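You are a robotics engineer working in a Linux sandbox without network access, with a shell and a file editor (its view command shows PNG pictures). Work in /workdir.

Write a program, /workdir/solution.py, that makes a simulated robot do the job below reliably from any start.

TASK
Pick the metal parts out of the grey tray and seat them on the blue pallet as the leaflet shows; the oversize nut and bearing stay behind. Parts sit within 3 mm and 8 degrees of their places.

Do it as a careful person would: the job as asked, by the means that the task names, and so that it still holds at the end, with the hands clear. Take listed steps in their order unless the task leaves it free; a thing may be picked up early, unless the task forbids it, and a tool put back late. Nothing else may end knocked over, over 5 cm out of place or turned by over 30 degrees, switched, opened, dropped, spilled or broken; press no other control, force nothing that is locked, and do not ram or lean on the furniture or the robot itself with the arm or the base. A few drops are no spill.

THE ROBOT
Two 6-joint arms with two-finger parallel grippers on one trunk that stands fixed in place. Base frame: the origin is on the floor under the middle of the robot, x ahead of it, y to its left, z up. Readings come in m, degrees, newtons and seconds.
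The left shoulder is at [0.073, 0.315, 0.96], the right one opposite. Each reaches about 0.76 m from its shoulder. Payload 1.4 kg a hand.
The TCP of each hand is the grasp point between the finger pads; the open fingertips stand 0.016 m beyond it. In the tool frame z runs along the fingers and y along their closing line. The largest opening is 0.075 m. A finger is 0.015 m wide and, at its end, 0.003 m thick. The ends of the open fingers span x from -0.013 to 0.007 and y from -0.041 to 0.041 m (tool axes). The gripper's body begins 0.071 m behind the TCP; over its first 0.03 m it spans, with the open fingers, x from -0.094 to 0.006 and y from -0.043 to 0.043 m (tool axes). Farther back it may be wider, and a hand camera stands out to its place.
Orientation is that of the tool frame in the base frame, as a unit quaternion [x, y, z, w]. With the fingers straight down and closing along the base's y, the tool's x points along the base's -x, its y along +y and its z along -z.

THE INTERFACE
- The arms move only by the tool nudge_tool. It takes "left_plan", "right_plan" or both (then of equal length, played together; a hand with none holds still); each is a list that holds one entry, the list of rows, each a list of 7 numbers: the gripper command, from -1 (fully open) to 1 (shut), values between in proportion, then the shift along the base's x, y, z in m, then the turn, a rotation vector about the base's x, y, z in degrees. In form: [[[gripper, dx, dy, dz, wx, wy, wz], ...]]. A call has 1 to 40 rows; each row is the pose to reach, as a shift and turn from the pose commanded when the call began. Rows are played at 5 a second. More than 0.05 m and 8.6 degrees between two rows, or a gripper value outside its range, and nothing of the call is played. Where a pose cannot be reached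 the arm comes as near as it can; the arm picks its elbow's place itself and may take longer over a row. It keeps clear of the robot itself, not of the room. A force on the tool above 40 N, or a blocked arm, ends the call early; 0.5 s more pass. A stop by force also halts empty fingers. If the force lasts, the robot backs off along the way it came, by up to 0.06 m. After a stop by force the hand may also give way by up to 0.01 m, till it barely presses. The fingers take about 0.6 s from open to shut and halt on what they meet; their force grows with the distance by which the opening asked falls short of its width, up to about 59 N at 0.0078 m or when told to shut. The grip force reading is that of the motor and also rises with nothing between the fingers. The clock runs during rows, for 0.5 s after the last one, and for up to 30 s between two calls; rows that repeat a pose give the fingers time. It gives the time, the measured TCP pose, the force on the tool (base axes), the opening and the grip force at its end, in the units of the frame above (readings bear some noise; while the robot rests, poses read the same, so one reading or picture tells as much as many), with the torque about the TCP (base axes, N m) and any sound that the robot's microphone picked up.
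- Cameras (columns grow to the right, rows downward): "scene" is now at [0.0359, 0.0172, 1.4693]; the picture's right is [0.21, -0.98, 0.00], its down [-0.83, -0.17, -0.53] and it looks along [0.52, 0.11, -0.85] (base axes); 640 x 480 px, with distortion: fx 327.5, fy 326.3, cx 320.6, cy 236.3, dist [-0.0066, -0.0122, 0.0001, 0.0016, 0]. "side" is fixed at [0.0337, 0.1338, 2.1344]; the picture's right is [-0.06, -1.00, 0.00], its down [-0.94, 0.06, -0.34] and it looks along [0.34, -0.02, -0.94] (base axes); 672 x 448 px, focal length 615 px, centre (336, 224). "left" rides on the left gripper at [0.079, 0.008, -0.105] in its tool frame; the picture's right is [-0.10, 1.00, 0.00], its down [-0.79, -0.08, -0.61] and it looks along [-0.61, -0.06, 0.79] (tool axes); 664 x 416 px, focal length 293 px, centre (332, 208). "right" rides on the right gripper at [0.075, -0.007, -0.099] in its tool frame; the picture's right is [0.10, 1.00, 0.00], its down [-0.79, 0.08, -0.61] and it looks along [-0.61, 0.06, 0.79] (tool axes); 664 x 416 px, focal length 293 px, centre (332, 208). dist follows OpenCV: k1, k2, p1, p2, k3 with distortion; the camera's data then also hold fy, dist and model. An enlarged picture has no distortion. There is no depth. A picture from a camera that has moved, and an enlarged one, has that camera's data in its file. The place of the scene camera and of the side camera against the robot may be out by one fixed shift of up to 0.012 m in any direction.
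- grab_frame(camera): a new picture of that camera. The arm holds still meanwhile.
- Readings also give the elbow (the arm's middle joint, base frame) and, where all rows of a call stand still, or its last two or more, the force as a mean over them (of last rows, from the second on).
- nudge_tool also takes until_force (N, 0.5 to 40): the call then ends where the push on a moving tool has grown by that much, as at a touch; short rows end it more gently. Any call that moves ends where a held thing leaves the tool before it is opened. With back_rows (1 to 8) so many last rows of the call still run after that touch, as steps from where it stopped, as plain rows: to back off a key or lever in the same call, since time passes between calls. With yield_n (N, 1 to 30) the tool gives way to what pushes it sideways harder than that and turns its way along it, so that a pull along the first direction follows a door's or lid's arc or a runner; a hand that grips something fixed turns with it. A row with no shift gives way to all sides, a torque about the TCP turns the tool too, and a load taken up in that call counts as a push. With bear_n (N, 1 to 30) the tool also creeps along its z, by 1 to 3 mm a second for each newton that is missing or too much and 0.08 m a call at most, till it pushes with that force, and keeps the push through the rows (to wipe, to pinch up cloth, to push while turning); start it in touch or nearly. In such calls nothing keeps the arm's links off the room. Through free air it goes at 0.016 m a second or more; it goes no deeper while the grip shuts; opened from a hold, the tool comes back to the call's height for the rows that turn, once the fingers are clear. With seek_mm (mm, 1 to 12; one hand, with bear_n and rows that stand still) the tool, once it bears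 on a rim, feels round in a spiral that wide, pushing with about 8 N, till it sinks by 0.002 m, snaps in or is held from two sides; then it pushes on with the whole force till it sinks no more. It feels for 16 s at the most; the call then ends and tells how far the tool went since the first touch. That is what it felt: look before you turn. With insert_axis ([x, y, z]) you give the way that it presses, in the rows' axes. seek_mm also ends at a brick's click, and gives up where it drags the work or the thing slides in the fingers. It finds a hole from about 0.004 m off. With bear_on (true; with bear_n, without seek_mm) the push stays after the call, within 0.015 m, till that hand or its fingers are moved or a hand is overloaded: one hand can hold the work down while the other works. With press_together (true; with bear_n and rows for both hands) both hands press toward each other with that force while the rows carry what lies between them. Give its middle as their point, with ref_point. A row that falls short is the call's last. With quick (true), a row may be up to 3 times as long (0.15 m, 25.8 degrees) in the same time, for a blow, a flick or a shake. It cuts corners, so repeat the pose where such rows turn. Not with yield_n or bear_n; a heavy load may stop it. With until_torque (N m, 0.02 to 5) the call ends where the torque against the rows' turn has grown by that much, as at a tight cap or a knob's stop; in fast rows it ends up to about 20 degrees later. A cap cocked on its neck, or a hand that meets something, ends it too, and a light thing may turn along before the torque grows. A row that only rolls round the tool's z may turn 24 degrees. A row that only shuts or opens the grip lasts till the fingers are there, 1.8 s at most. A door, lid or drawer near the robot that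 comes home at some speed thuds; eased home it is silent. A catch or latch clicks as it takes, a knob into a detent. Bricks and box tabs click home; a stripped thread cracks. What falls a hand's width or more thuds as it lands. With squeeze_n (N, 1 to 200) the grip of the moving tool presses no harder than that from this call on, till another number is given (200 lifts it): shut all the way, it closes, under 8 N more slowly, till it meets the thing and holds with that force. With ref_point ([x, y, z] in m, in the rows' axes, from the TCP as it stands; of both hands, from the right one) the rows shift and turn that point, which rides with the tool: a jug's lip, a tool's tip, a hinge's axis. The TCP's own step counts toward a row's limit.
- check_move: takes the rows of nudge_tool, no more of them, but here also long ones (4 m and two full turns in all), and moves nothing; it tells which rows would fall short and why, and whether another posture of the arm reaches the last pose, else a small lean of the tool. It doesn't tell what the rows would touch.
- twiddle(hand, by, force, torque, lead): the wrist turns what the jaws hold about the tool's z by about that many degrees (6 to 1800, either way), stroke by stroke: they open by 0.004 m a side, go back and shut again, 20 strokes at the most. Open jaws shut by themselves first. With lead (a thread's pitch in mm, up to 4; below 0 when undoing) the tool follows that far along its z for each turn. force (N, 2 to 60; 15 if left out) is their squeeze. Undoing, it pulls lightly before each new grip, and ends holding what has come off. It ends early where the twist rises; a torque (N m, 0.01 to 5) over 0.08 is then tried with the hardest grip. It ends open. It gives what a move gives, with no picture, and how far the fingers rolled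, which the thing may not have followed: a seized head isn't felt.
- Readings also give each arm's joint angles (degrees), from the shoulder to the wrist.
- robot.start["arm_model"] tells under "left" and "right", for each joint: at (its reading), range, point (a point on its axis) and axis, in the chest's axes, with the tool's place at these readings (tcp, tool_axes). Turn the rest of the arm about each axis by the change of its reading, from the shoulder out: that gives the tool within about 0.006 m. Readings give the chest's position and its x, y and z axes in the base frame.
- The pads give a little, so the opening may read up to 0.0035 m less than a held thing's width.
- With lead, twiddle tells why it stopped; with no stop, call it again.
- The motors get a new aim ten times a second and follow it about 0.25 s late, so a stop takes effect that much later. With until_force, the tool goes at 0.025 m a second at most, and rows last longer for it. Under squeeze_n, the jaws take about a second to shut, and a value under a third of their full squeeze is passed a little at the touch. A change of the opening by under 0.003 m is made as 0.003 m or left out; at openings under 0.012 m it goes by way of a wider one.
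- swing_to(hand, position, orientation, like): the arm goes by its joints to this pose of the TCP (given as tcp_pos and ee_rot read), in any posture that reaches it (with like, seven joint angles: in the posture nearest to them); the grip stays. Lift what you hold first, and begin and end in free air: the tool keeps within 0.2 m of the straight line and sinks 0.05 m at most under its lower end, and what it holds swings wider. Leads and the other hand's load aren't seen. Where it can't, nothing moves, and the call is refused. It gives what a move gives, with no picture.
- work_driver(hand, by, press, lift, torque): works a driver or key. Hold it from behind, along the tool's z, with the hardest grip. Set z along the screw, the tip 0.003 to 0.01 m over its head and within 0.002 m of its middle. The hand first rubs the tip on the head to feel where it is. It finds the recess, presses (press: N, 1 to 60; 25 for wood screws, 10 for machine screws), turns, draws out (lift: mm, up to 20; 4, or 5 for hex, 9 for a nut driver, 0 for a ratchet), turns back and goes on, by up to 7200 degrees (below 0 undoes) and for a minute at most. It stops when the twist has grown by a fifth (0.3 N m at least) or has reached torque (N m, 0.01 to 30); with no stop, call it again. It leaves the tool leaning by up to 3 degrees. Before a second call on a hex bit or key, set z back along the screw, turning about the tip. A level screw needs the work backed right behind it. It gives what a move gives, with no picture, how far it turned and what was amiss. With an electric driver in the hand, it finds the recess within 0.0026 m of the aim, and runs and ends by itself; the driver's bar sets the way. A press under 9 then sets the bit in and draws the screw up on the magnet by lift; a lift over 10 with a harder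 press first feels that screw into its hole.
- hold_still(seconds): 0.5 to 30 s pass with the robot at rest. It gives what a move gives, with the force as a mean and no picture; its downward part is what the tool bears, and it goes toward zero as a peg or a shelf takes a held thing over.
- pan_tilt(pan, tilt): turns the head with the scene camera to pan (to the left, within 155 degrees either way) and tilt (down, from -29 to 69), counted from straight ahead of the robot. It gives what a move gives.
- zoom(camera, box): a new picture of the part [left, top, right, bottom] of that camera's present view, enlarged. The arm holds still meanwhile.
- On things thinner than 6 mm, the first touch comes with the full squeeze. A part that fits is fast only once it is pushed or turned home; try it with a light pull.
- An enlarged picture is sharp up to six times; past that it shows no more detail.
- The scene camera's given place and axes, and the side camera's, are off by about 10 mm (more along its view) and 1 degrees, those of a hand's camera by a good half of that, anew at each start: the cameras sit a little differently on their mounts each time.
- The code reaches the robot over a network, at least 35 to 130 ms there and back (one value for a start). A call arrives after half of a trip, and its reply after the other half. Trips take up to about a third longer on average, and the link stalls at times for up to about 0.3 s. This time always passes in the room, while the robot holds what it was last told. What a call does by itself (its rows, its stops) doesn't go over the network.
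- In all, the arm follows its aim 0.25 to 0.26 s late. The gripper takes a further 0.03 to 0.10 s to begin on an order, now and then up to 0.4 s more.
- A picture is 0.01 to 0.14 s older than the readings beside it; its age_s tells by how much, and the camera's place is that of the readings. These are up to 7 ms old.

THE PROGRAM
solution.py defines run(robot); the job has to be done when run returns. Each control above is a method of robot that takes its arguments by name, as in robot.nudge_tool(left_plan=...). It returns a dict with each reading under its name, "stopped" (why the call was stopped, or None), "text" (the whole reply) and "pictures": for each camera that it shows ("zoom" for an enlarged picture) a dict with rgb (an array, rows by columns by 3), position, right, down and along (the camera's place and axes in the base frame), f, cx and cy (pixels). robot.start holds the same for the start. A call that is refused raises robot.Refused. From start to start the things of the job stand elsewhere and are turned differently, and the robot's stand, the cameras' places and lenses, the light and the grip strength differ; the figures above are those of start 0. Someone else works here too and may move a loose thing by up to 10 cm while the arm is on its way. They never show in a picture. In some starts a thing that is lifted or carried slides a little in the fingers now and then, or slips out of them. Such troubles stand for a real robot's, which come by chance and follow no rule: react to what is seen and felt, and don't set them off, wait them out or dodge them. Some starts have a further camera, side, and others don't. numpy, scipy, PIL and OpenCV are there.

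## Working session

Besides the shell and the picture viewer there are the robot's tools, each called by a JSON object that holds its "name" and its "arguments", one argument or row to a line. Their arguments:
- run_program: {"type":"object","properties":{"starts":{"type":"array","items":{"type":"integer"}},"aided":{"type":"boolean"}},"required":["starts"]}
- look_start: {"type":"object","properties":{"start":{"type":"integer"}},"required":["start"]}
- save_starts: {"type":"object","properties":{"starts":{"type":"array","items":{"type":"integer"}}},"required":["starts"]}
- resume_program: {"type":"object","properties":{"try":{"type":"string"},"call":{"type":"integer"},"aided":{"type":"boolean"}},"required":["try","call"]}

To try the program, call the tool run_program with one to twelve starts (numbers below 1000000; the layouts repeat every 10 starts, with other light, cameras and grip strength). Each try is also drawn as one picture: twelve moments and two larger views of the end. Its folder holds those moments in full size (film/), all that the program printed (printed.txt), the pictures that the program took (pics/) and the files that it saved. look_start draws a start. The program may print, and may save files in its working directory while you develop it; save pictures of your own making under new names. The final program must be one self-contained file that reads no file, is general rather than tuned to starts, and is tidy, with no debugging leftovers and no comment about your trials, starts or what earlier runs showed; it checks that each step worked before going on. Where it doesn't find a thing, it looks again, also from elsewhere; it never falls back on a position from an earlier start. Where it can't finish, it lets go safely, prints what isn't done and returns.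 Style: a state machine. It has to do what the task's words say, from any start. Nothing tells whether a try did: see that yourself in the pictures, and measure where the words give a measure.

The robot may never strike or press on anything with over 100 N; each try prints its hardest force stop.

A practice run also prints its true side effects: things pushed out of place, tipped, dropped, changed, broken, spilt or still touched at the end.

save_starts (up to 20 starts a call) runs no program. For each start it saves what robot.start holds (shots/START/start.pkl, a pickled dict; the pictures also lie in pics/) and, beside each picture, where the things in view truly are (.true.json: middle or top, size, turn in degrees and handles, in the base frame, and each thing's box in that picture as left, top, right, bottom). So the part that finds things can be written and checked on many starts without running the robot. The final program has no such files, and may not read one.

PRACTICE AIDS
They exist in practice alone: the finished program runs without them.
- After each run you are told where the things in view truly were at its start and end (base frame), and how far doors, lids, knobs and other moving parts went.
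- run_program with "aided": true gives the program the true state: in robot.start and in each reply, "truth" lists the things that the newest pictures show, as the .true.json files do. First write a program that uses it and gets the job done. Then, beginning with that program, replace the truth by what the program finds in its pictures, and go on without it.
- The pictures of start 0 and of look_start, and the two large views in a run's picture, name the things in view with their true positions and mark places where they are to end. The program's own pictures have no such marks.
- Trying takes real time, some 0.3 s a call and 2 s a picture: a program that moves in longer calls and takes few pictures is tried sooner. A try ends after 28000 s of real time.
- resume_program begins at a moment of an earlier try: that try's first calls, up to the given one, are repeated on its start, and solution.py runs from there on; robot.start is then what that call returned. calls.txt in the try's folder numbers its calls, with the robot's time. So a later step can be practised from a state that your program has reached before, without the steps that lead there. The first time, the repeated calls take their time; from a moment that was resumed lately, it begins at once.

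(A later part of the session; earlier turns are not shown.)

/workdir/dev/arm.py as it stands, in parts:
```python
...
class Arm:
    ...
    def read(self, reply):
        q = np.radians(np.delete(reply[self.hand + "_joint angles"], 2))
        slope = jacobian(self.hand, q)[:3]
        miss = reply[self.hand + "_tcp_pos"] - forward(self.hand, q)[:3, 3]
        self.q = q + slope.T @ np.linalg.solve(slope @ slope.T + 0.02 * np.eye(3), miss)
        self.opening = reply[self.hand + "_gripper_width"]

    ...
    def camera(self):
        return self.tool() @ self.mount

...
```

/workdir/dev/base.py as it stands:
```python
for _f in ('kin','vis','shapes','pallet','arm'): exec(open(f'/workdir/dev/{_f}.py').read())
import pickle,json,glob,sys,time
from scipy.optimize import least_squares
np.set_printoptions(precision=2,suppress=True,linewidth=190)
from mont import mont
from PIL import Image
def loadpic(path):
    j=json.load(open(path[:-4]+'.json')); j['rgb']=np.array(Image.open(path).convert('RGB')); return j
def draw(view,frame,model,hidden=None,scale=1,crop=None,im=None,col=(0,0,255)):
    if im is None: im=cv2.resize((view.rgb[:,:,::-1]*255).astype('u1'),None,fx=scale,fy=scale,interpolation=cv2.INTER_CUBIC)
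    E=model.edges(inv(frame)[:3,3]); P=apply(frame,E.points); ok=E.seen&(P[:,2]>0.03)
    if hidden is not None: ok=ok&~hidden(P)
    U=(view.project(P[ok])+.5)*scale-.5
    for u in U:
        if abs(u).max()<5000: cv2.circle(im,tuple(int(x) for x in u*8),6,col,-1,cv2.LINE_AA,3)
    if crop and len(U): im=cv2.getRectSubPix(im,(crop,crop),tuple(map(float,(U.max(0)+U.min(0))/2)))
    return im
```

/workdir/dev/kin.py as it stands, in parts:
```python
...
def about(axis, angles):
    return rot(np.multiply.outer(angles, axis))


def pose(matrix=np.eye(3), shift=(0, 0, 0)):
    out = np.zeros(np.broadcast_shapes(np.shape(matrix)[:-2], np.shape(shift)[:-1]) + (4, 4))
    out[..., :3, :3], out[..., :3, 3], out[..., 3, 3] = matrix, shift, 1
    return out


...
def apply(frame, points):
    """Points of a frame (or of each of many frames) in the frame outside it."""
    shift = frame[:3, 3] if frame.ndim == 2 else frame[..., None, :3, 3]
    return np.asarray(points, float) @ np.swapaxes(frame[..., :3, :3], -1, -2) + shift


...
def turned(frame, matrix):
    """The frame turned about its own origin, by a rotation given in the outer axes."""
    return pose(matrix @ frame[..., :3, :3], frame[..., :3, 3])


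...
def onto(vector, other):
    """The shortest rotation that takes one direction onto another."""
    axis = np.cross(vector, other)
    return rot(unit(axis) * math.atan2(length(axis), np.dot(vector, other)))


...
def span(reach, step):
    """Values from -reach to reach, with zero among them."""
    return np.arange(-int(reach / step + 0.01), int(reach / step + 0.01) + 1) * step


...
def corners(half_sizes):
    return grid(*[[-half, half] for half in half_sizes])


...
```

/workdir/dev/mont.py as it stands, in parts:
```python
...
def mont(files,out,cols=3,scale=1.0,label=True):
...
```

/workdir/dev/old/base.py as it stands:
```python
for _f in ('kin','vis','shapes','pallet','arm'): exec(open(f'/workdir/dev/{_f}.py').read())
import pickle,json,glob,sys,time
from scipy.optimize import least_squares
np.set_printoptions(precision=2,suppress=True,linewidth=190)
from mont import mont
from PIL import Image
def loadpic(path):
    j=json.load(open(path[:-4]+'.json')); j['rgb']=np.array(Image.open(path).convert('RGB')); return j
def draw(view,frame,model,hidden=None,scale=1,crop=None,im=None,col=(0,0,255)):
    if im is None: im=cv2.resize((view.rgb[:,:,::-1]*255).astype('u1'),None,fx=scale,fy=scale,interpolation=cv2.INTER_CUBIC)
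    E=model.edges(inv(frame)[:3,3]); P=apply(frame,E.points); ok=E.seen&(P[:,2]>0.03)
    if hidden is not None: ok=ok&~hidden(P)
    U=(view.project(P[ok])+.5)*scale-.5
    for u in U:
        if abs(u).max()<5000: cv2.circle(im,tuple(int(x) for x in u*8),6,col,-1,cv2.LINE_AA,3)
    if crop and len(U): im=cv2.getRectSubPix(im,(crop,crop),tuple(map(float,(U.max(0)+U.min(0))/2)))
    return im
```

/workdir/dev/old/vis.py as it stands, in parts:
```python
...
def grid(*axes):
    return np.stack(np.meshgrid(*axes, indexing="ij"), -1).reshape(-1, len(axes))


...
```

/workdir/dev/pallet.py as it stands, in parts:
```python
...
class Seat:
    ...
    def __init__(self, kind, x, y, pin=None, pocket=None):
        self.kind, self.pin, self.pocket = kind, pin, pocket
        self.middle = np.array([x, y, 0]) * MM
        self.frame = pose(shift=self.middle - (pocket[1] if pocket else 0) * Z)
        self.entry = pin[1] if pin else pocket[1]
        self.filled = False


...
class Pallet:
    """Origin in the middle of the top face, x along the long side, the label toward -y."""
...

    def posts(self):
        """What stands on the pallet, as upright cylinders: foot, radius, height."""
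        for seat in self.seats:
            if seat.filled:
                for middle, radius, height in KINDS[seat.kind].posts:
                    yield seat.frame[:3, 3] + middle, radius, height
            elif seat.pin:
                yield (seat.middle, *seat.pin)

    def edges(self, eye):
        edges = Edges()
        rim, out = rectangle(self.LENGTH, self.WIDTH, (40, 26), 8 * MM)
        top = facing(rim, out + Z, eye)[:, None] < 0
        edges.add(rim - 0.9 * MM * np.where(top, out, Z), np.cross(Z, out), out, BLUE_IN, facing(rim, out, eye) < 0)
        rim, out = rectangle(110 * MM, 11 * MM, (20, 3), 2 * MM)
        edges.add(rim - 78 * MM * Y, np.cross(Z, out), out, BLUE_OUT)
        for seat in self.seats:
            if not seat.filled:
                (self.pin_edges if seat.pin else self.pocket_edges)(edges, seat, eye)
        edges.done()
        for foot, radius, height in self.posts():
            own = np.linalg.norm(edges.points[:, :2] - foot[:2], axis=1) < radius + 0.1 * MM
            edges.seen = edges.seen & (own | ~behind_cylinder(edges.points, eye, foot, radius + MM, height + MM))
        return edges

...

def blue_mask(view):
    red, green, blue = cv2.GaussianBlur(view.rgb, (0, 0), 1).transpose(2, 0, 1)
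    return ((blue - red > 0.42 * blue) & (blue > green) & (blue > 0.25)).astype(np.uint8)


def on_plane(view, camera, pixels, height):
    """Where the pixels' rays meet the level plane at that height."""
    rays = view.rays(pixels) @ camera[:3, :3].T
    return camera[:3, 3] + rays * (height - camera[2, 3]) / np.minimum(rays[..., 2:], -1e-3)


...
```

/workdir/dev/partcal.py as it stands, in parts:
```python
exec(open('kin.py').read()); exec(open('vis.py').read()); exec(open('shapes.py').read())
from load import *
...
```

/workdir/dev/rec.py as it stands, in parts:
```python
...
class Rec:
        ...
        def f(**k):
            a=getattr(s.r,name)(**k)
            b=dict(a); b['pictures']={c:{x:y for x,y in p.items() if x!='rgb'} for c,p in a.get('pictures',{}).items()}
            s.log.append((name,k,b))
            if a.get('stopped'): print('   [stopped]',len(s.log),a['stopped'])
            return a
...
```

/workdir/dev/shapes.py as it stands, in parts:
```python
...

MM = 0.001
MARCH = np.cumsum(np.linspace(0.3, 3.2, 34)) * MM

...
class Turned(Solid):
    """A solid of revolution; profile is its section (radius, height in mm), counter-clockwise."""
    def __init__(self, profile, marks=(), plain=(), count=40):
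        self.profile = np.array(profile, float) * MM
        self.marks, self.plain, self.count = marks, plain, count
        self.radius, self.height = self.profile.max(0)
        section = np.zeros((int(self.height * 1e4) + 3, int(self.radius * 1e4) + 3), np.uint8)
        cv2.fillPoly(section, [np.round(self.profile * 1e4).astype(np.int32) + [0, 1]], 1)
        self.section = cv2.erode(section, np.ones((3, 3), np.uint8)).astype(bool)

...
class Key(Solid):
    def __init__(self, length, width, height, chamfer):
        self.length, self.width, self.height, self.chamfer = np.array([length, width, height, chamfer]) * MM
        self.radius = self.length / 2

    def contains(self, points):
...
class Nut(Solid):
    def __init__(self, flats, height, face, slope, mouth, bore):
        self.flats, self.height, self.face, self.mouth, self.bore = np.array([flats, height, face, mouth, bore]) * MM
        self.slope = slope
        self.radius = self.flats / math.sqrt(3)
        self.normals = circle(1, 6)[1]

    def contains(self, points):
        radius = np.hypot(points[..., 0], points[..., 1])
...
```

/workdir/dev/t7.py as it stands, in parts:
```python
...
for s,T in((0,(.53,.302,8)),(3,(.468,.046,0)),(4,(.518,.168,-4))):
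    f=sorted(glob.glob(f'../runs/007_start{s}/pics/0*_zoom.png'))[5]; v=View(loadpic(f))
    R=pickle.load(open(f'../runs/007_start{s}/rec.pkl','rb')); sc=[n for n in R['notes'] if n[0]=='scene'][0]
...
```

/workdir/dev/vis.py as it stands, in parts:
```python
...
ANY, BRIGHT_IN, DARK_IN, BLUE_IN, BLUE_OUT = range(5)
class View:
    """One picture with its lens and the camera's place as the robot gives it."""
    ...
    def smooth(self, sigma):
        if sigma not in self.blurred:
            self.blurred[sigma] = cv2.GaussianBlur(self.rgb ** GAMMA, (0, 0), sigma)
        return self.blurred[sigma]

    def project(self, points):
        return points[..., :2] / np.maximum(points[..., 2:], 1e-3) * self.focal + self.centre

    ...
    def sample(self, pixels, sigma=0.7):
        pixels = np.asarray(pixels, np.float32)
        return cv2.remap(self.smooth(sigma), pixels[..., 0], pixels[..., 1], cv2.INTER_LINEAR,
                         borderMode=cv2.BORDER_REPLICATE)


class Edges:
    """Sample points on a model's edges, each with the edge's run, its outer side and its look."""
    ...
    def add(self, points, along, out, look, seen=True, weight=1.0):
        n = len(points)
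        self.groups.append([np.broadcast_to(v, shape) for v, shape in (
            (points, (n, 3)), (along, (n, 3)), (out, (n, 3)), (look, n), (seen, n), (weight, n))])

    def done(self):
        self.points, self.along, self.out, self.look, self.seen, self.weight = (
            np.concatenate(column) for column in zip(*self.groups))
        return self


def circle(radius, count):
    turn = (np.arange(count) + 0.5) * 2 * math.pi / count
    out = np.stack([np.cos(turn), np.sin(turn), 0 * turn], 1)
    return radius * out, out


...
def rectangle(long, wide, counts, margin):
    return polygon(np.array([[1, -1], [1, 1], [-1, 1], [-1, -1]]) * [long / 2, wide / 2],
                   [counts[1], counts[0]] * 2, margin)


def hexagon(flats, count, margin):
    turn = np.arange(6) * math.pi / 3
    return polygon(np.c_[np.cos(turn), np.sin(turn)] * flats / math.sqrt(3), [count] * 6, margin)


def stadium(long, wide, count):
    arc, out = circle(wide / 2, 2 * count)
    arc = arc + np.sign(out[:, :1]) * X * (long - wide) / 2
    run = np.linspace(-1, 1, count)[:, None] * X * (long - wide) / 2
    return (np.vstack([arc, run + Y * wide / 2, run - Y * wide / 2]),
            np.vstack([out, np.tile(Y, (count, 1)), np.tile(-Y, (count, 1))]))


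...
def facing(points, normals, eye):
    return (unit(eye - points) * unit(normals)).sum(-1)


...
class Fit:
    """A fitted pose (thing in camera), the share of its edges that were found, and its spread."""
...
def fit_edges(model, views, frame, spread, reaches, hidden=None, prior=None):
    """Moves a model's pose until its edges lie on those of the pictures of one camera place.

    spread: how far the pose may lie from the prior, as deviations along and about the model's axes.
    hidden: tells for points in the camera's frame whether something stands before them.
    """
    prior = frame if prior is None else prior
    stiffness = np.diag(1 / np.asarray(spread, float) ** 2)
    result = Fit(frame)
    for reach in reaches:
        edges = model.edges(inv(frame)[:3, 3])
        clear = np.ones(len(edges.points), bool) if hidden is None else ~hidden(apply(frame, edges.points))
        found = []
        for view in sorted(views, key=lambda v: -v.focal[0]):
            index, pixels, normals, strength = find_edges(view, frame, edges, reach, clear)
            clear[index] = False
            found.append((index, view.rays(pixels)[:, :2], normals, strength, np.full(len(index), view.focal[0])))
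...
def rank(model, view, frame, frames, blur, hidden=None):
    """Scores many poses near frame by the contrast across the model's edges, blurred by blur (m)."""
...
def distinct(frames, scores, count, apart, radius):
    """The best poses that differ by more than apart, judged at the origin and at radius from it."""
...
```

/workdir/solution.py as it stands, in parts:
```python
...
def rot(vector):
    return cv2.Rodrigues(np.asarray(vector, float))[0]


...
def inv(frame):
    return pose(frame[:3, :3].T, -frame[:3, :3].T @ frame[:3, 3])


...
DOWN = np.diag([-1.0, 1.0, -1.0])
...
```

View /tmp/a.png

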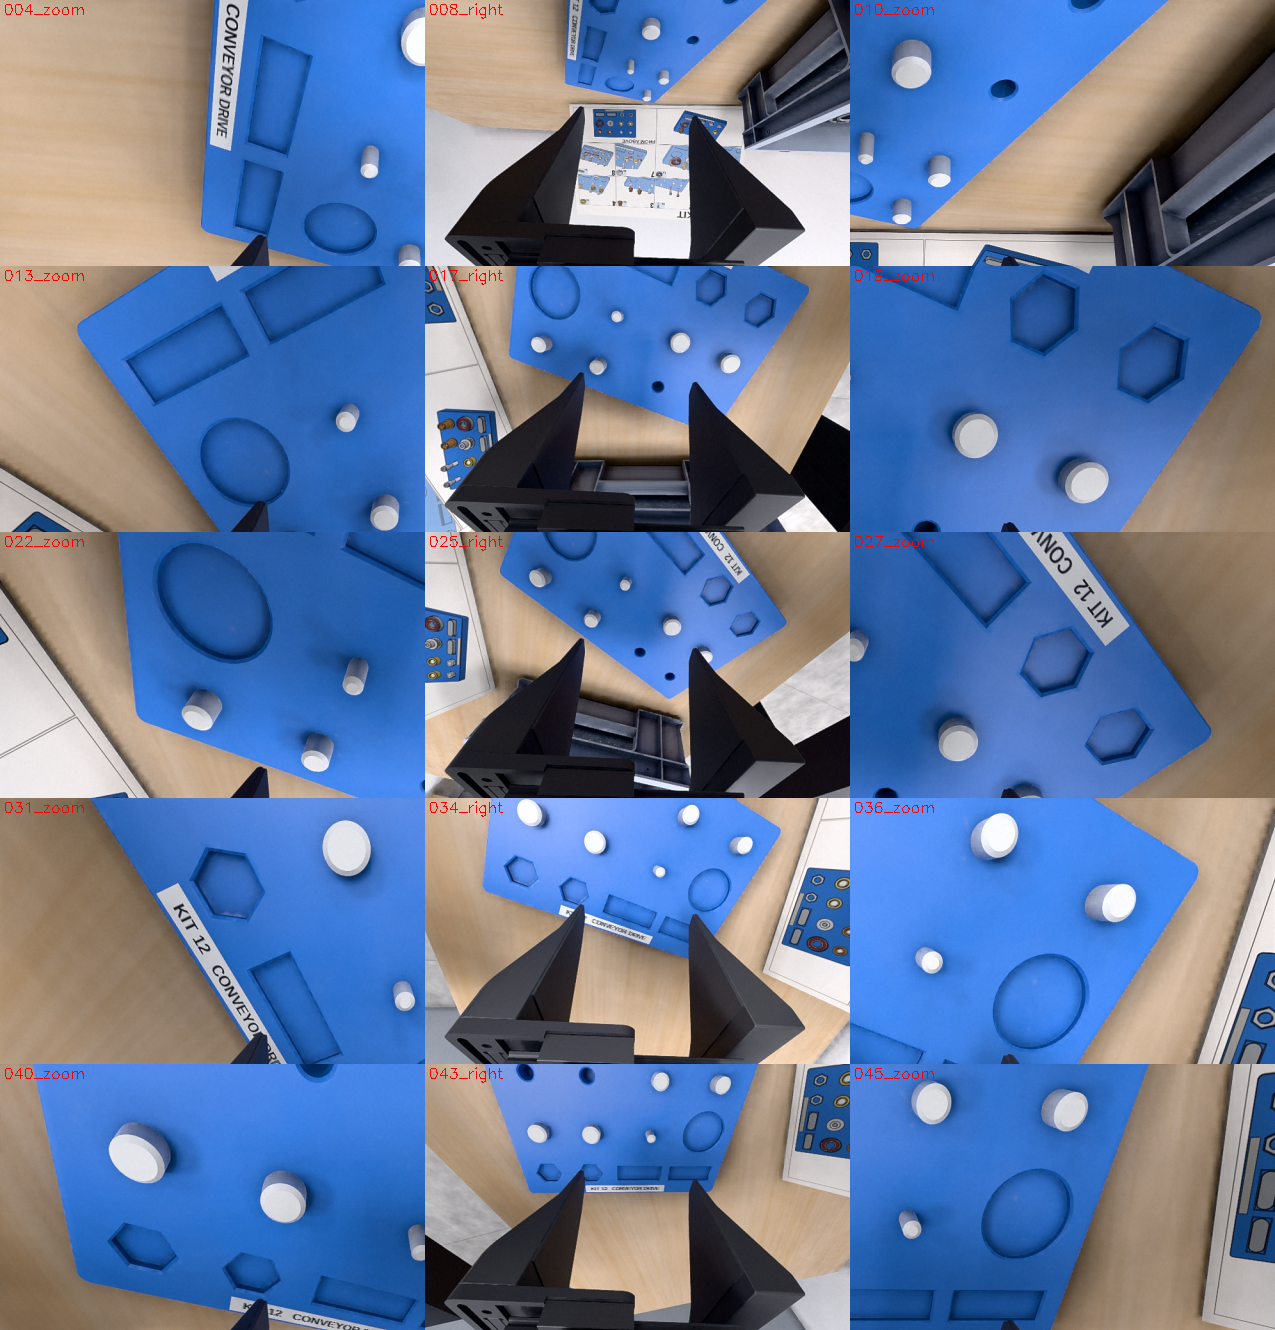

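```bash
cd /workdir/dev; python3 - <<'E'
s=open('shapes.py').read()
s=s.replace("MM = 0.001\n","")
s=s.replace("""        self.radius, self.height = self.profile.max(0)
""","""        self.radius, self.height = self.profile.max(0)
        self.hull = np.vstack([circle(radius, 16)[0] + height * Z for radius, height in self.profile])
""")
s=s.replace("""    def __init__(self, length, width, height, chamfer):
        self.length, self.width, self.height, self.chamfer = np.array([length, width, height, chamfer]) * MM
        self.radius = self.length / 2
""","""    def __init__(self, *sizes):
        self.length, self.width, self.height, self.chamfer = np.array(sizes) * MM
        self.radius = self.length / 2
        self.hull = np.vstack([stadium(self.length, self.width, 6)[0] + z * Z for z in (0, self.height)])
""")
s=s.replace("""        self.normals = circle(1, 6)[1]
""","""        self.normals = circle(1, 6)[1]
        self.hull = np.vstack([hexagon(self.flats, 2, 0)[0] + z * Z for z in (0, self.height)])
""")
s+='''

def ring(bore, radius, height, inner, outer):
    """The section of a ring with these chamfers."""
    return [(bore + inner, 0), (radius - outer, 0), (radius, outer), (radius, height - outer), (radius - outer, height),
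            (bore + inner, height), (bore, height - inner), (bore, inner)]


def leaning(degrees):
    """What points up in a part that lies on its side, its top end raised by this angle."""
    return about(-Y, degrees * DEG) @ X


class Kind:
    """A sort of part: its shape, the ways it can rest, and how the fingers take it when it stands upright.

    sides: how many turns about its axis look alike (0 for a round part).
    hold: the width between the pads and the fingertips' height over its foot, in mm.
    """

    def __init__(self, name, shape, rests, sides=0, hold=(0, 0), two_faced=True):
        self.name, self.shape, self.rests, self.sides, self.two_faced = name, shape, rests, sides, two_faced
        self.width, self.tip_height = np.array(hold) * MM
        self.middle = shape.height / 2 * Z

    def resting(self, up, yaws, places):
        """Its poses when it rests this way round, its middle over these points of the ground."""
        frames = pose(about(Z, yaws) @ onto(up, Z) if up[2] > -0.99 else about(Z, yaws) @ DOWN)
        centre = (self.middle - self.shape.hull) @ up
        return pose(shift=places + centre.max() * Z) @ frames @ pose(shift=-self.middle)


KINDS = {kind.name: kind for kind in (
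    Kind("screw", Turned([(0, 0), (5, 0), (6, 1), (6, 45), (9, 45), (9, 56), (8, 57), (5.4, 57), (5.4, 51), (0, 51)],
                         plain=(3, 7, 8)), [leaning(3.8)], hold=(18, 44), two_faced=False),
    Kind("bush", Turned([(8.3, 0), (14.7, 0), (15, 0.3), (15, 2.8), (14.7, 3.1), (11, 3.1), (11, 24.8), (10.8, 25),
                         (8.2, 25), (8, 24.8), (8, 0.3)]), [Z], hold=(22, 9), two_faced=False),
    Kind("collar", Turned(ring(10, 16, 14, 0.8, 0.75)), [Z], hold=(32, 3)),
    Kind("pulley", Turned([(5, 0), (19, 0), (19, 1), (17, 1), (17, 14), (19, 14), (19, 15), (11.2, 15), (11.2, 25.5),
                           (10.7, 26), (5.65, 26), (5, 25.35)], plain=(3, 4)), [Z], hold=(22, 17), two_faced=False),
    Kind("bearing", Turned(ring(10, 23.5, 14, 0.85, 1), marks=[(13.95, 14, BLUE_IN), (19.95, 14, BLUE_OUT)]), [Z],
         hold=(47, 5)),
    Kind("nut", Nut(24, 13, 10.7, 0.5, 7.9, 7), [Z], 6, hold=(24, 5)),
    Kind("key", Key(56, 20, 12, 0.6), [Z], 2, hold=(20, 4.5)),
    Kind("oversize nut", Nut(32, 18, 14.8, 0.53, 10.9, 9.6), [Z], 6),
    Kind("oversize bearing", Turned(ring(15, 27.5, 13, 1, 1), marks=[(19, 13, BRIGHT_IN), (24, 13, DARK_IN)]), [Z]))}


class Part:
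    """A loose part: its pose, the direction in it that points up, and the height of what it rests on."""

    def __init__(self, kind, frame, up, ground):
        self.kind, self.frame, self.up, self.ground = kind, frame, up, ground

    def middle(self):
        return apply(self.frame, self.kind.middle)
'''
open('shapes.py','w').write(s)
s=open('pallet.py').read()
s=s.replace("self.kind, self.pin, self.pocket = kind, pin, pocket","self.kind, self.pin, self.pocket = KINDS[kind], pin, pocket")
a=s.index("    def posts(self):"); b=s.index("    def edges(self, eye):")
s=s[:a]+'''    def posts(self):
        """What stands on the pallet, as upright cylinders: foot, radius, height."""
        for seat in self.seats:
            shape = seat.kind.shape
            if seat.filled and isinstance(shape, Key):
                for x in (-18, 0, 18):
                    yield seat.frame[:3, 3] + x * MM * X, shape.width / 2, shape.height
            elif seat.filled:
                yield seat.frame[:3, 3], shape.radius, shape.height
            elif seat.pin:
                yield (seat.middle, *seat.pin)

'''+s[b:]
a=s.index("def blue_mask(view):")
s=s[:a]+'''class Tray:
    """Origin in the middle of the rim's top, y along the long side."""

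    OUTER, INNER, FOAM = (0.297, 0.397), (0.2693, 0.367), (0.2625, 0.361)
    HEIGHT, DEPTH = 0.117, 0.053

    def __init__(self):
        self.frame = None

    def edges(self, eye):
        edges = Edges()
        rim, out = rectangle(*self.OUTER, (30, 40), 15 * MM)
        edges.add(rim, np.cross(Z, out), out, ANY, facing(rim, out, eye) < 0)
        rim, out = rectangle(*self.INNER, (36, 48), 10 * MM)
        edges.add(rim, np.cross(Z, out), out, DARK_IN)
        rim, out = rectangle(6.9 * MM, 17.8 * MM, (2, 4), 2 * MM)
        for middle in corners([0.1422, 0.1266, 0])[::2]:
            edges.add(rim + middle, np.cross(Z, out), out, ANY)
        return edges.done()

    def outline(self, sizes, depth=0.0, margin=0.0):
        return apply(self.frame, corners([sizes[0] / 2 + margin, sizes[1] / 2 + margin, 0]) - depth * Z)
'''
open('pallet.py','w').write(s)
E
cat > find.py <<'E'

# ---------------------------------------------------------------- finding things in pictures

def on_plane(view, camera, pixels, height):
    """Where the pixels' rays meet the level plane at that height."""
    rays = view.rays(pixels) @ camera[:3, :3].T
    return camera[:3, 3] + rays * (height - camera[2, 3]) / np.minimum(rays[..., 2:], -1e-3)


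def filled_hull(shape, pixels, grow=0):
    """A mask of the pixels' convex hull."""
    mask = np.zeros(shape[:2], np.uint8)
    outline = cv2.convexHull(np.round(np.clip(pixels, -4000, 4000) * 8).astype(np.int32))
    cv2.fillConvexPoly(mask, outline, 1, cv2.LINE_8, 3)
    if grow:
        cv2.polylines(mask, [outline], True, 1, 2 * int(grow) + 1, cv2.LINE_8, 3)
    return mask.astype(bool)


def silhouette(view, camera, points, margin=0.0):
    """The part of the picture that the points' convex hull covers, widened by a margin (m)."""
    inside = apply(inv(camera), points)
    return filled_hull(view.rgb.shape, view.project(inside), round(margin * view.focal[0] / inside[:, 2].mean()))


def disc(radius):
    return cv2.getStructuringElement(cv2.MORPH_ELLIPSE, (2 * int(round(radius)) + 1,) * 2)


def tint(view):
    """Each pixel's colour, whatever its brightness: the logarithms of red and green over blue."""
    light = np.log(view.smooth(1.0) + 0.004)
    return light[..., :2] - light[..., 2:]


def blue_mask(view):
    red, green, blue = cv2.GaussianBlur(view.rgb, (0, 0), 1).transpose(2, 0, 1)
    return (blue - red > 0.42 * blue) & (blue > green) & (blue > 0.25)


def wood_mask(view, wood):
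    """The pixels that have the table's tint."""
    red, green = (tint(view) - wood).transpose(2, 0, 1)
    return (np.abs(red) < 0.45) & (np.abs(green - 0.55 * red) < 0.16)


def pallet_guesses(view, camera):
    """Rough poses of the pallet, both ways round, from the largest blue patch and its size."""
    outlines = cv2.findContours(blue_mask(view).astype(np.uint8), cv2.RETR_EXTERNAL, cv2.CHAIN_APPROX_NONE)[0]
    if not outlines:
        return []
    flat = on_plane(view, camera, max(outlines, key=cv2.contourArea)[:, 0], camera[2, 3] - 1) - camera[:3, 3]
    middle, sides, angle = cv2.minAreaRect(flat[:, :2].astype(np.float32))
    if not 1.1 < max(sides) / max(min(sides), 1e-6) < 2.1:
        return []
    drop = (Pallet.LENGTH + Pallet.WIDTH + 0.012) / sum(sides)
    yaw = (angle + (90 if sides[1] > sides[0] else 0)) * DEG
    return list(pose(about(Z, [yaw, yaw + math.pi]), camera[:3, 3] + drop * np.array([*middle, -1])))


def tray_guesses(view, camera, height, wood):
    """Rough poses of the tray: a bright rim with dark inside it and the table round it."""
    cell, xs, ys = 6 * MM, np.arange(0.0, 1.1, 6 * MM), np.arange(-0.9, 0.9, 6 * MM)
    pixels = view.project(apply(inv(camera), grid(xs, ys, [height]))).reshape(len(xs), len(ys), 2).astype(np.float32)
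    bright = np.log(view.sample(pixels, 1.0).mean(-1) + 0.01)
    table = cv2.remap(wood_mask(view, wood).astype(np.float32), pixels[..., 0], pixels[..., 1], cv2.INTER_NEAREST)
    found = []
    for yaw in np.arange(-90, 90, 3) * DEG:
        local = np.abs(grid(span(0.3, cell), span(0.3, cell), [0]) @ rot(yaw * Z))[:, :2]
        beyond = (local - np.array(Tray.OUTER) / 2).max(1).reshape(len(span(0.3, cell)), -1)
        rim, inside, round_it = (band / band.sum() for band in (
            (beyond > -0.014) & (beyond < 0), (beyond > -0.04) & (beyond < -0.016), (beyond > 0.003) & (beyond < 0.03)))
        score = cv2.filter2D(bright, -1, rim - inside) + cv2.filter2D(table, -1, round_it - rim - inside)
        row, column = np.unravel_index(score.argmax(), score.shape)
        found.append((score.max(), pose(rot(yaw * Z), [xs[row], ys[column], height])))
    scores, frames = (np.array(column) for column in zip(*found))
    return distinct(frames, scores, 3, 0.03, 0.2)


def fit_large(model, views, starts, hidden=None, spread=(0.03,) * 3 + (0.1,) * 3):
    """The best fit of the pallet or the tray from these rough poses in the camera's frame."""
    fits = [fit_edges(model, views[:1], start, spread, np.array([9, 6, 4, 3, 2, 1.2]) * MM, hidden) for start in starts]
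    if not fits:
        return Fit(np.eye(4))
    best = max(range(len(fits)), key=lambda i: fits[i].count)
    return fit_edges(model, views, fits[best].frame, spread, [1.5 * MM, 0.8 * MM], hidden, starts[best])


def search(model, view, camera, frame, centre, reach, step, turns=(0.0,), count=1, hidden=None):
    """The likeliest poses (in the camera's frame) of a thing shifted over its ground and turned about centre."""
    shifts = pose(shift=grid(span(reach, step), span(reach, step), [0]) + centre)
    frames, scores = [], []
    for turn in turns:
        frames.append(inv(camera) @ shifts @ pose(rot(turn * Z)) @ pose(shift=-centre) @ frame)
        scores.append(rank(model, view, frames[-1][len(shifts) // 2], frames[-1], step / 2, hidden))
    return distinct(np.concatenate(frames), np.concatenate(scores), count, 2.2 * step, 0.02)


def resting_spread(up, slide, sink, turn, tip):
    """The covariance of a pose that is freer over its ground than off it; up is given in the thing's frame."""
    upward = np.outer(up, up)
    covariance = np.zeros((6, 6))
    covariance[:3, :3] = slide ** 2 * (np.eye(3) - upward) + sink ** 2 * upward
    covariance[3:, 3:] = tip ** 2 * (np.eye(3) - upward) + turn ** 2 * upward
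    return covariance


def patches(mask, scale, least=70e-6):
    """The mask's patches of at least that area (square metres), as masks; scale is in pixels per metre."""
    mask = cv2.morphologyEx(mask.astype(np.uint8), cv2.MORPH_OPEN, disc(1.1 * MM * scale))
    count, labels, stats, _ = cv2.connectedComponentsWithStats(cv2.morphologyEx(mask, cv2.MORPH_CLOSE, disc(3 * MM * scale)))
    return [labels == label for label in range(1, count) if stats[label, cv2.CC_STAT_AREA] > least * scale ** 2]


def identify(view, camera, patch, ground):
    """The part that explains a patch of the picture best, or None."""
    pixels = np.argwhere(patch)[:, ::-1]
    flat = on_plane(view, camera, pixels, ground + 10 * MM)[:, :2]
    middle, sides, angle = cv2.minAreaRect(flat.astype(np.float32))
    heading = (angle + (90 if sides[1] > sides[0] else 0)) * DEG
    best, best_score = None, 0.3
    for kind in KINDS.values():
        size = max(2 * kind.shape.radius, kind.shape.height)
        if not 0.6 * size < max(sides) < size + 0.04:
            continue
        for up in kind.rests:
            frame = kind.resting(up, heading, np.array([*middle, ground]))
            if abs(up[2]) < 0.9:
                turns = np.add.outer([0, 180], [-12, 0, 12]).ravel() if kind.name == "screw" else np.arange(0, 360, 20)
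            else:
                turns = {0: [0], 2: [-10, 0, 10], 6: [0, 15, 30, 45]}[kind.sides]
            for start in search(kind.shape, view, camera, frame, apply(frame, kind.middle), 10 * MM, 2 * MM,
                                np.array(turns) * DEG, 1 + (abs(up[2]) < 0.9)):
                fit = fit_edges(kind.shape, [view], start, resting_spread(up, 5 * MM, 0.7 * MM, 0.3, 0.01),
                                np.array([2.5, 1.5, 1]) * MM)
                part = Part(kind, camera @ fit.frame, up, ground)
                cover = silhouette(view, camera, apply(part.frame, kind.shape.hull), MM)
                shared = (cover & patch).sum()
                score = fit.share * (shared / patch.sum()) ** 2 * min(1, 2.2 * shared / max(cover.sum(), 1))
                if DEBUG: print('      ', kind.name, round(fit.share, 2), round(shared / patch.sum(), 2), round(shared / cover.sum(), 2), round(score, 2))
                if score > best_score:
                    best, best_score = part, score
    return best
E
python3 - <<'E'
s=open('/workdir/dev/vis.py').read()
s=s.replace("""    spread: how far the pose may lie from the prior, as deviations along and about the model's axes.""","""    spread: how far the pose may lie from the prior, as deviations (or a covariance) along and about the model's axes.""")
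s=s.replace("""    stiffness = np.diag(1 / np.asarray(spread, float) ** 2)
""","""    stiffness = np.linalg.inv(spread if np.ndim(spread) == 2 else np.diag(np.square(spread)))
""")
open('/workdir/dev/vis.py','w').write(s)
s=open('/workdir/dev/base.py').read()
s=s.replace("('kin','vis','shapes','pallet','arm')","('kin','vis','shapes','pallet','find')")+"DEBUG=False\n"
open('/workdir/dev/base.py','w').write(s)
E
cat > t8.py <<'E'
exec(open('base.py').read())
ims=[]
for s in (0,3,4):
    P=sorted(glob.glob(f'../runs/007_start{s}/pics/0*_zoom.png')); full=View(loadpic(glob.glob(f'../runs/007_start{s}/pics/01*_scene.png')[0])); C=full.frame
    t0=time.time(); pal=Pallet(); f=fit_large(pal,[View(loadpic(P[4]))],[inv(C)@g for g in pallet_guesses(full,C)]); pal.frame=C@f.frame
    box=apply(pal.frame,corners([.13,.086,0.025]))
    wood=np.median(tint(full)[silhouette(full,C,box,.04)&~silhouette(full,C,box,.01)],0); print(wood,time.time()-t0)
    g=tray_guesses(full,C,pal.frame[2,3]+.092,wood); print([x[:3,3] for x in g],time.time()-t0)
    v=View(loadpic(P[5])); tray=Tray(); f=fit_large(tray,[v],[inv(C)@x for x in g]); C=turned(C,onto((C@f.frame)[:3,2],Z)); tray.frame=C@f.frame; print(f.share,time.time()-t0)
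    foam=silhouette(v,C,tray.outline(Tray.FOAM,Tray.DEPTH,-.004))&silhouette(v,C,tray.outline(Tray.INNER,0,-.002))
    b=v.smooth(1.0).max(-1); scale=v.focal[0]/f.frame[2,3]
    m=foam&(b>3.2*np.median(b[foam])+.004)
    im=None; im=(v.rgb[:,:,::-1]*255).astype('u1').copy()
    DEBUG=s==0
    for p in patches(m,scale):
        part=identify(v,C,p,tray.frame[2,3]-Tray.DEPTH)
        print('  ',part and (part.kind.name,(apply(inv(tray.frame),part.middle())*1000).round(1)))
        if part: draw(v,inv(C)@part.frame,part.kind.shape,im=im)
    print(time.time()-t0)
    ims+=[im,np.dstack([m*255]*3).astype('u1')//2+cv2.cvtColor(wood_mask(full,wood).astype('u1')*100,cv2.COLOR_GRAY2BGR)]
mont(ims,'/tmp/a.png',2,1)
E
export OMP_NUM_THREADS=1; python3 t8.py
```

```text
[0.71 0.4 ] 0.12057089805603027
[array([0.53, 0.31, 0.88]), array([0.52, 0.31, 0.88]), array([0.5 , 0.31, 0.88])] 0.5217351913452148
0.9960866495445891 0.603825569152832
       bush 0.54 1.0 0.43 0.51
       collar 0.64 1.0 0.43 0.61
       pulley 0.37 1.0 0.31 0.25
       bearing 0.24 1.0 0.24 0.13
       nut 0.51 0.91 0.53 0.42
       oversize nut 0.47 1.0 0.35 0.36
       oversize bearing 0.21 1.0 0.19 0.09
   ('collar', array([  79.5, -131.5,  -46. ]))
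       screw 0.35 0.41 0.5 0.06
       screw 0.32 0.42 0.49 0.06
       bush 0.47 0.45 0.54 0.09
       collar 0.48 0.47 0.57 0.11
       pulley 0.44 0.73 0.64 0.23
       bearing 0.34 0.95 0.65 0.31
       nut 0.37 0.28 0.44 0.03
       key 0.41 0.55 0.54 0.13
       oversize nut 0.63 0.59 0.58 0.22
       oversize bearing 0.75 1.0 0.53 0.75
   ('oversize bearing', array([ 71.3, -65.7, -46.5]))
       bush 0.27 1.0 0.38 0.22
       collar 0.33 1.0 0.38 0.28
       pulley 0.31 1.0 0.27 0.18
       nut 0.59 1.0 0.5 0.59
       oversize nut 0.19 1.0 0.3 0.12
   ('nut', array([ 85.7,  -2. , -46.6]))
       screw 0.36 1.0 0.7 0.36
       screw 0.39 0.98 0.68 0.38
       bush 0.2 0.65 0.47 0.08
       collar 0.23 0.66 0.48 0.1
       pulley 0.18 0.68 0.36 0.06
       bearing 0.1 0.96 0.4 0.08
       nut 0.22 0.56 0.56 0.07
       key 0.65 1.0 0.55 0.65
       oversize nut 0.15 0.8 0.45 0.09
       oversize bearing 0.1 0.98 0.33 0.07
   ('key', array([ 75.8,  58.1, -47. ]))
       bush 0.75 1.0 0.18 0.3
       collar 0.28 1.0 0.19 0.12
       pulley 0.26 1.0 0.13 0.08
       nut 0.44 1.0 0.25 0.24
       oversize nut 0.35 1.0 0.15 0.11
   None
       bush 0.49 1.0 0.16 0.17
       collar 0.29 1.0 0.16 0.1
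       pulley 0.25 1.0 0.11 0.06
       nut 0.36 1.0 0.22 0.17
       oversize nut 0.26 1.0 0.13 0.07
   None
       screw 0.32 0.99 0.47 0.31
       screw 0.4 1.0 0.45 0.4
       bush 0.25 0.71 0.35 0.1
       collar 0.28 0.73 0.36 0.12
       pulley 0.26 0.78 0.28 0.09
       bearing 0.16 0.9 0.25 0.07
       nut 0.25 0.53 0.36 0.06
       key 0.41 1.0 0.38 0.34
       oversize nut 0.25 0.77 0.3 0.1
       oversize bearing 0.14 0.87 0.18 0.04
   ('screw', array([   4.3, -111.3,  -45.4]))
       screw 0.29 0.8 0.53 0.19
       screw 0.34 0.71 0.44 0.17
       bush 0.82 1.0 0.61 0.82
       collar 0.31 0.96 0.58 0.29
       pulley 0.34 1.0 0.43 0.33
       bearing 0.18 1.0 0.34 0.13
       nut 0.49 0.72 0.6 0.25
       key 0.49 0.93 0.5 0.42
       oversize nut 0.4 1.0 0.49 0.4
       oversize bearing 0.18 1.0 0.26 0.1
   ('bush', array([  8. , -35.9, -40.5]))
       screw 0.37 0.59 0.74 0.13
       screw 0.27 0.58 0.7 0.09
       bush 0.42 0.69 0.79 0.2
       collar 0.43 0.81 0.93 0.28
       pulley 0.89 1.0 0.83 0.89
       bearing 0.21 0.97 0.63 0.2
       nut 0.39 0.58 0.92 0.13
       key 0.39 0.76 0.76 0.23
       oversize nut 0.52 0.99 0.9 0.51
       oversize bearing 0.33 1.0 0.5 0.33
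   ('pulley', array([  1.9,  35.9, -40. ]))
       screw 0.46 1.0 0.43 0.43
       screw 0.3 1.0 0.43 0.28
       bush 0.2 0.5 0.24 0.03
       collar 0.33 0.71 0.34 0.12
       pulley 0.12 0.78 0.27 0.04
       bearing 0.15 0.89 0.24 0.06
       nut 0.31 0.6 0.4 0.1
       key 0.35 1.0 0.34 0.26
       oversize nut 0.22 0.76 0.29 0.08
       oversize bearing 0.12 0.99 0.21 0.05
   ('screw', array([ 11.3, 118.9, -45.4]))
       screw 0.4 0.8 0.66 0.26
       screw 0.29 0.76 0.66 0.17
       bush 0.31 0.83 0.71 0.21
       collar 0.19 0.79 0.65 0.12
       pulley 0.18 0.92 0.56 0.15
       bearing 0.1 1.0 0.45 0.1
       nut 0.35 0.63 0.71 0.14
       key 0.84 1.0 0.73 0.84
       oversize nut 0.19 0.88 0.58 0.15
       oversize bearing 0.1 0.85 0.29 0.05
   ('key', array([ -65.7, -123.5,  -47.1]))
       bush 0.54 1.0 0.46 0.54
       collar 0.69 1.0 0.45 0.68
       pulley 0.32 0.97 0.31 0.2
       bearing 0.16 1.0 0.24 0.09
       nut 0.54 0.89 0.55 0.43
       oversize nut 0.42 1.0 0.37 0.34
       oversize bearing 0.2 1.0 0.19 0.08
   ('collar', array([-61.8,   0.1, -46. ]))
       screw 0.28 0.68 0.45 0.13
       screw 0.25 0.67 0.44 0.11
       bush 0.42 0.93 0.67 0.36
       collar 0.61 0.99 0.68 0.59
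       pulley 0.43 0.85 0.42 0.29
       bearing 0.19 0.99 0.37 0.15
       nut 0.54 0.81 0.75 0.36
       key 0.41 0.79 0.42 0.24
       oversize nut 0.59 1.0 0.54 0.59
       oversize bearing 0.21 1.0 0.29 0.13
   ('oversize nut', array([-75.8, -57.8, -44.1]))
       screw 0.31 0.41 0.44 0.05
       screw 0.31 0.45 0.49 0.06
       bush 0.46 0.65 0.72 0.19
       collar 0.49 0.69 0.75 0.23
       pulley 0.44 0.92 0.73 0.38
       bearing 0.81 1.0 0.6 0.81
       nut 0.53 0.45 0.66 0.11
       key 0.46 0.58 0.54 0.15
       oversize nut 0.65 0.82 0.74 0.44
       oversize bearing 0.33 1.0 0.47 0.33
   ('bearing', array([-67.9,  65.7, -46. ]))
       bush 0.23 1.0 0.42 0.22
       collar 0.39 1.0 0.41 0.36
       pulley 0.37 0.98 0.28 0.22
       bearing 0.17 1.0 0.22 0.09
       nut 0.62 1.0 0.55 0.62
       oversize nut 0.27 0.97 0.31 0.17
   ('nut', array([-73.7, 129.6, -46.6]))
2.9487860202789307
[1.   0.61] 0.11519312858581543
[array([0.46, 0.02, 0.85]), array([0.44, 0.03, 0.85]), array([0.44, 0.03, 0.85])] 0.48212265968322754
0.9926737483732307 0.5647740364074707
   ('bush', array([ 81.9, 127.7, -40.5]))
   ('key', array([ 75.7,  57.9, -47.1]))
   ('oversize bearing', array([ 71.5, -65.5, -46.5]))
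   ('nut', array([ 85.7,  -1.9, -46.6]))
   ('collar', array([  79.9, -131.6,  -46. ]))
   ('bush', array([  8. , -35.9, -40.5]))
   ('screw', array([  4.8, 114.5, -45.2]))
   ('screw', array([   8.6, -112.7,  -45.3]))
   ('pulley', array([  1.9,  35.9, -40. ]))
   ('key', array([ -65.9, -123.5,  -47.1]))
   ('bearing', array([-67.9,  65.7, -46. ]))
   ('collar', array([-61.9,   0. , -46. ]))
   ('collar', array([-73.4, -57.5, -46. ]))
   ('bush', array([-79.5, 127. , -40.5]))
2.9132583141326904
[0.75 0.43] 0.10864496231079102
[array([0.5 , 0.17, 0.86]), array([0.49, 0.17, 0.86]), array([0.55, 0.11, 0.86])] 0.4792661666870117
0.9565088062749042 0.5582766532897949
   ('bush', array([ 81.9, 127.7, -40.5]))
   ('key', array([ 75.8,  58.2, -47. ]))
   ('nut', array([ 85.6,  -2.1, -46.6]))
   ('oversize bearing', array([ 71.3, -65.7, -46.5]))
   ('collar', array([  79.8, -131.6,  -46. ]))
   ('screw', array([ 11.7, 119.5, -45.3]))
   ('pulley', array([  1.9,  35.9, -40. ]))
   ('bush', array([  8. , -35.8, -40.5]))
   ('screw', array([   8.9, -110.2,  -45.3]))
   ('bearing', array([-67.9,  65.8, -46. ]))
   ('collar', array([-61.9,   0.1, -46. ]))
   ('key', array([ -65.7, -123.4,  -47.1]))
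   ('collar', array([-73.4, 125.8, -46. ]))
   ('oversize nut', array([-75.9, -57.8, -44.1]))
3.056950807571411
```

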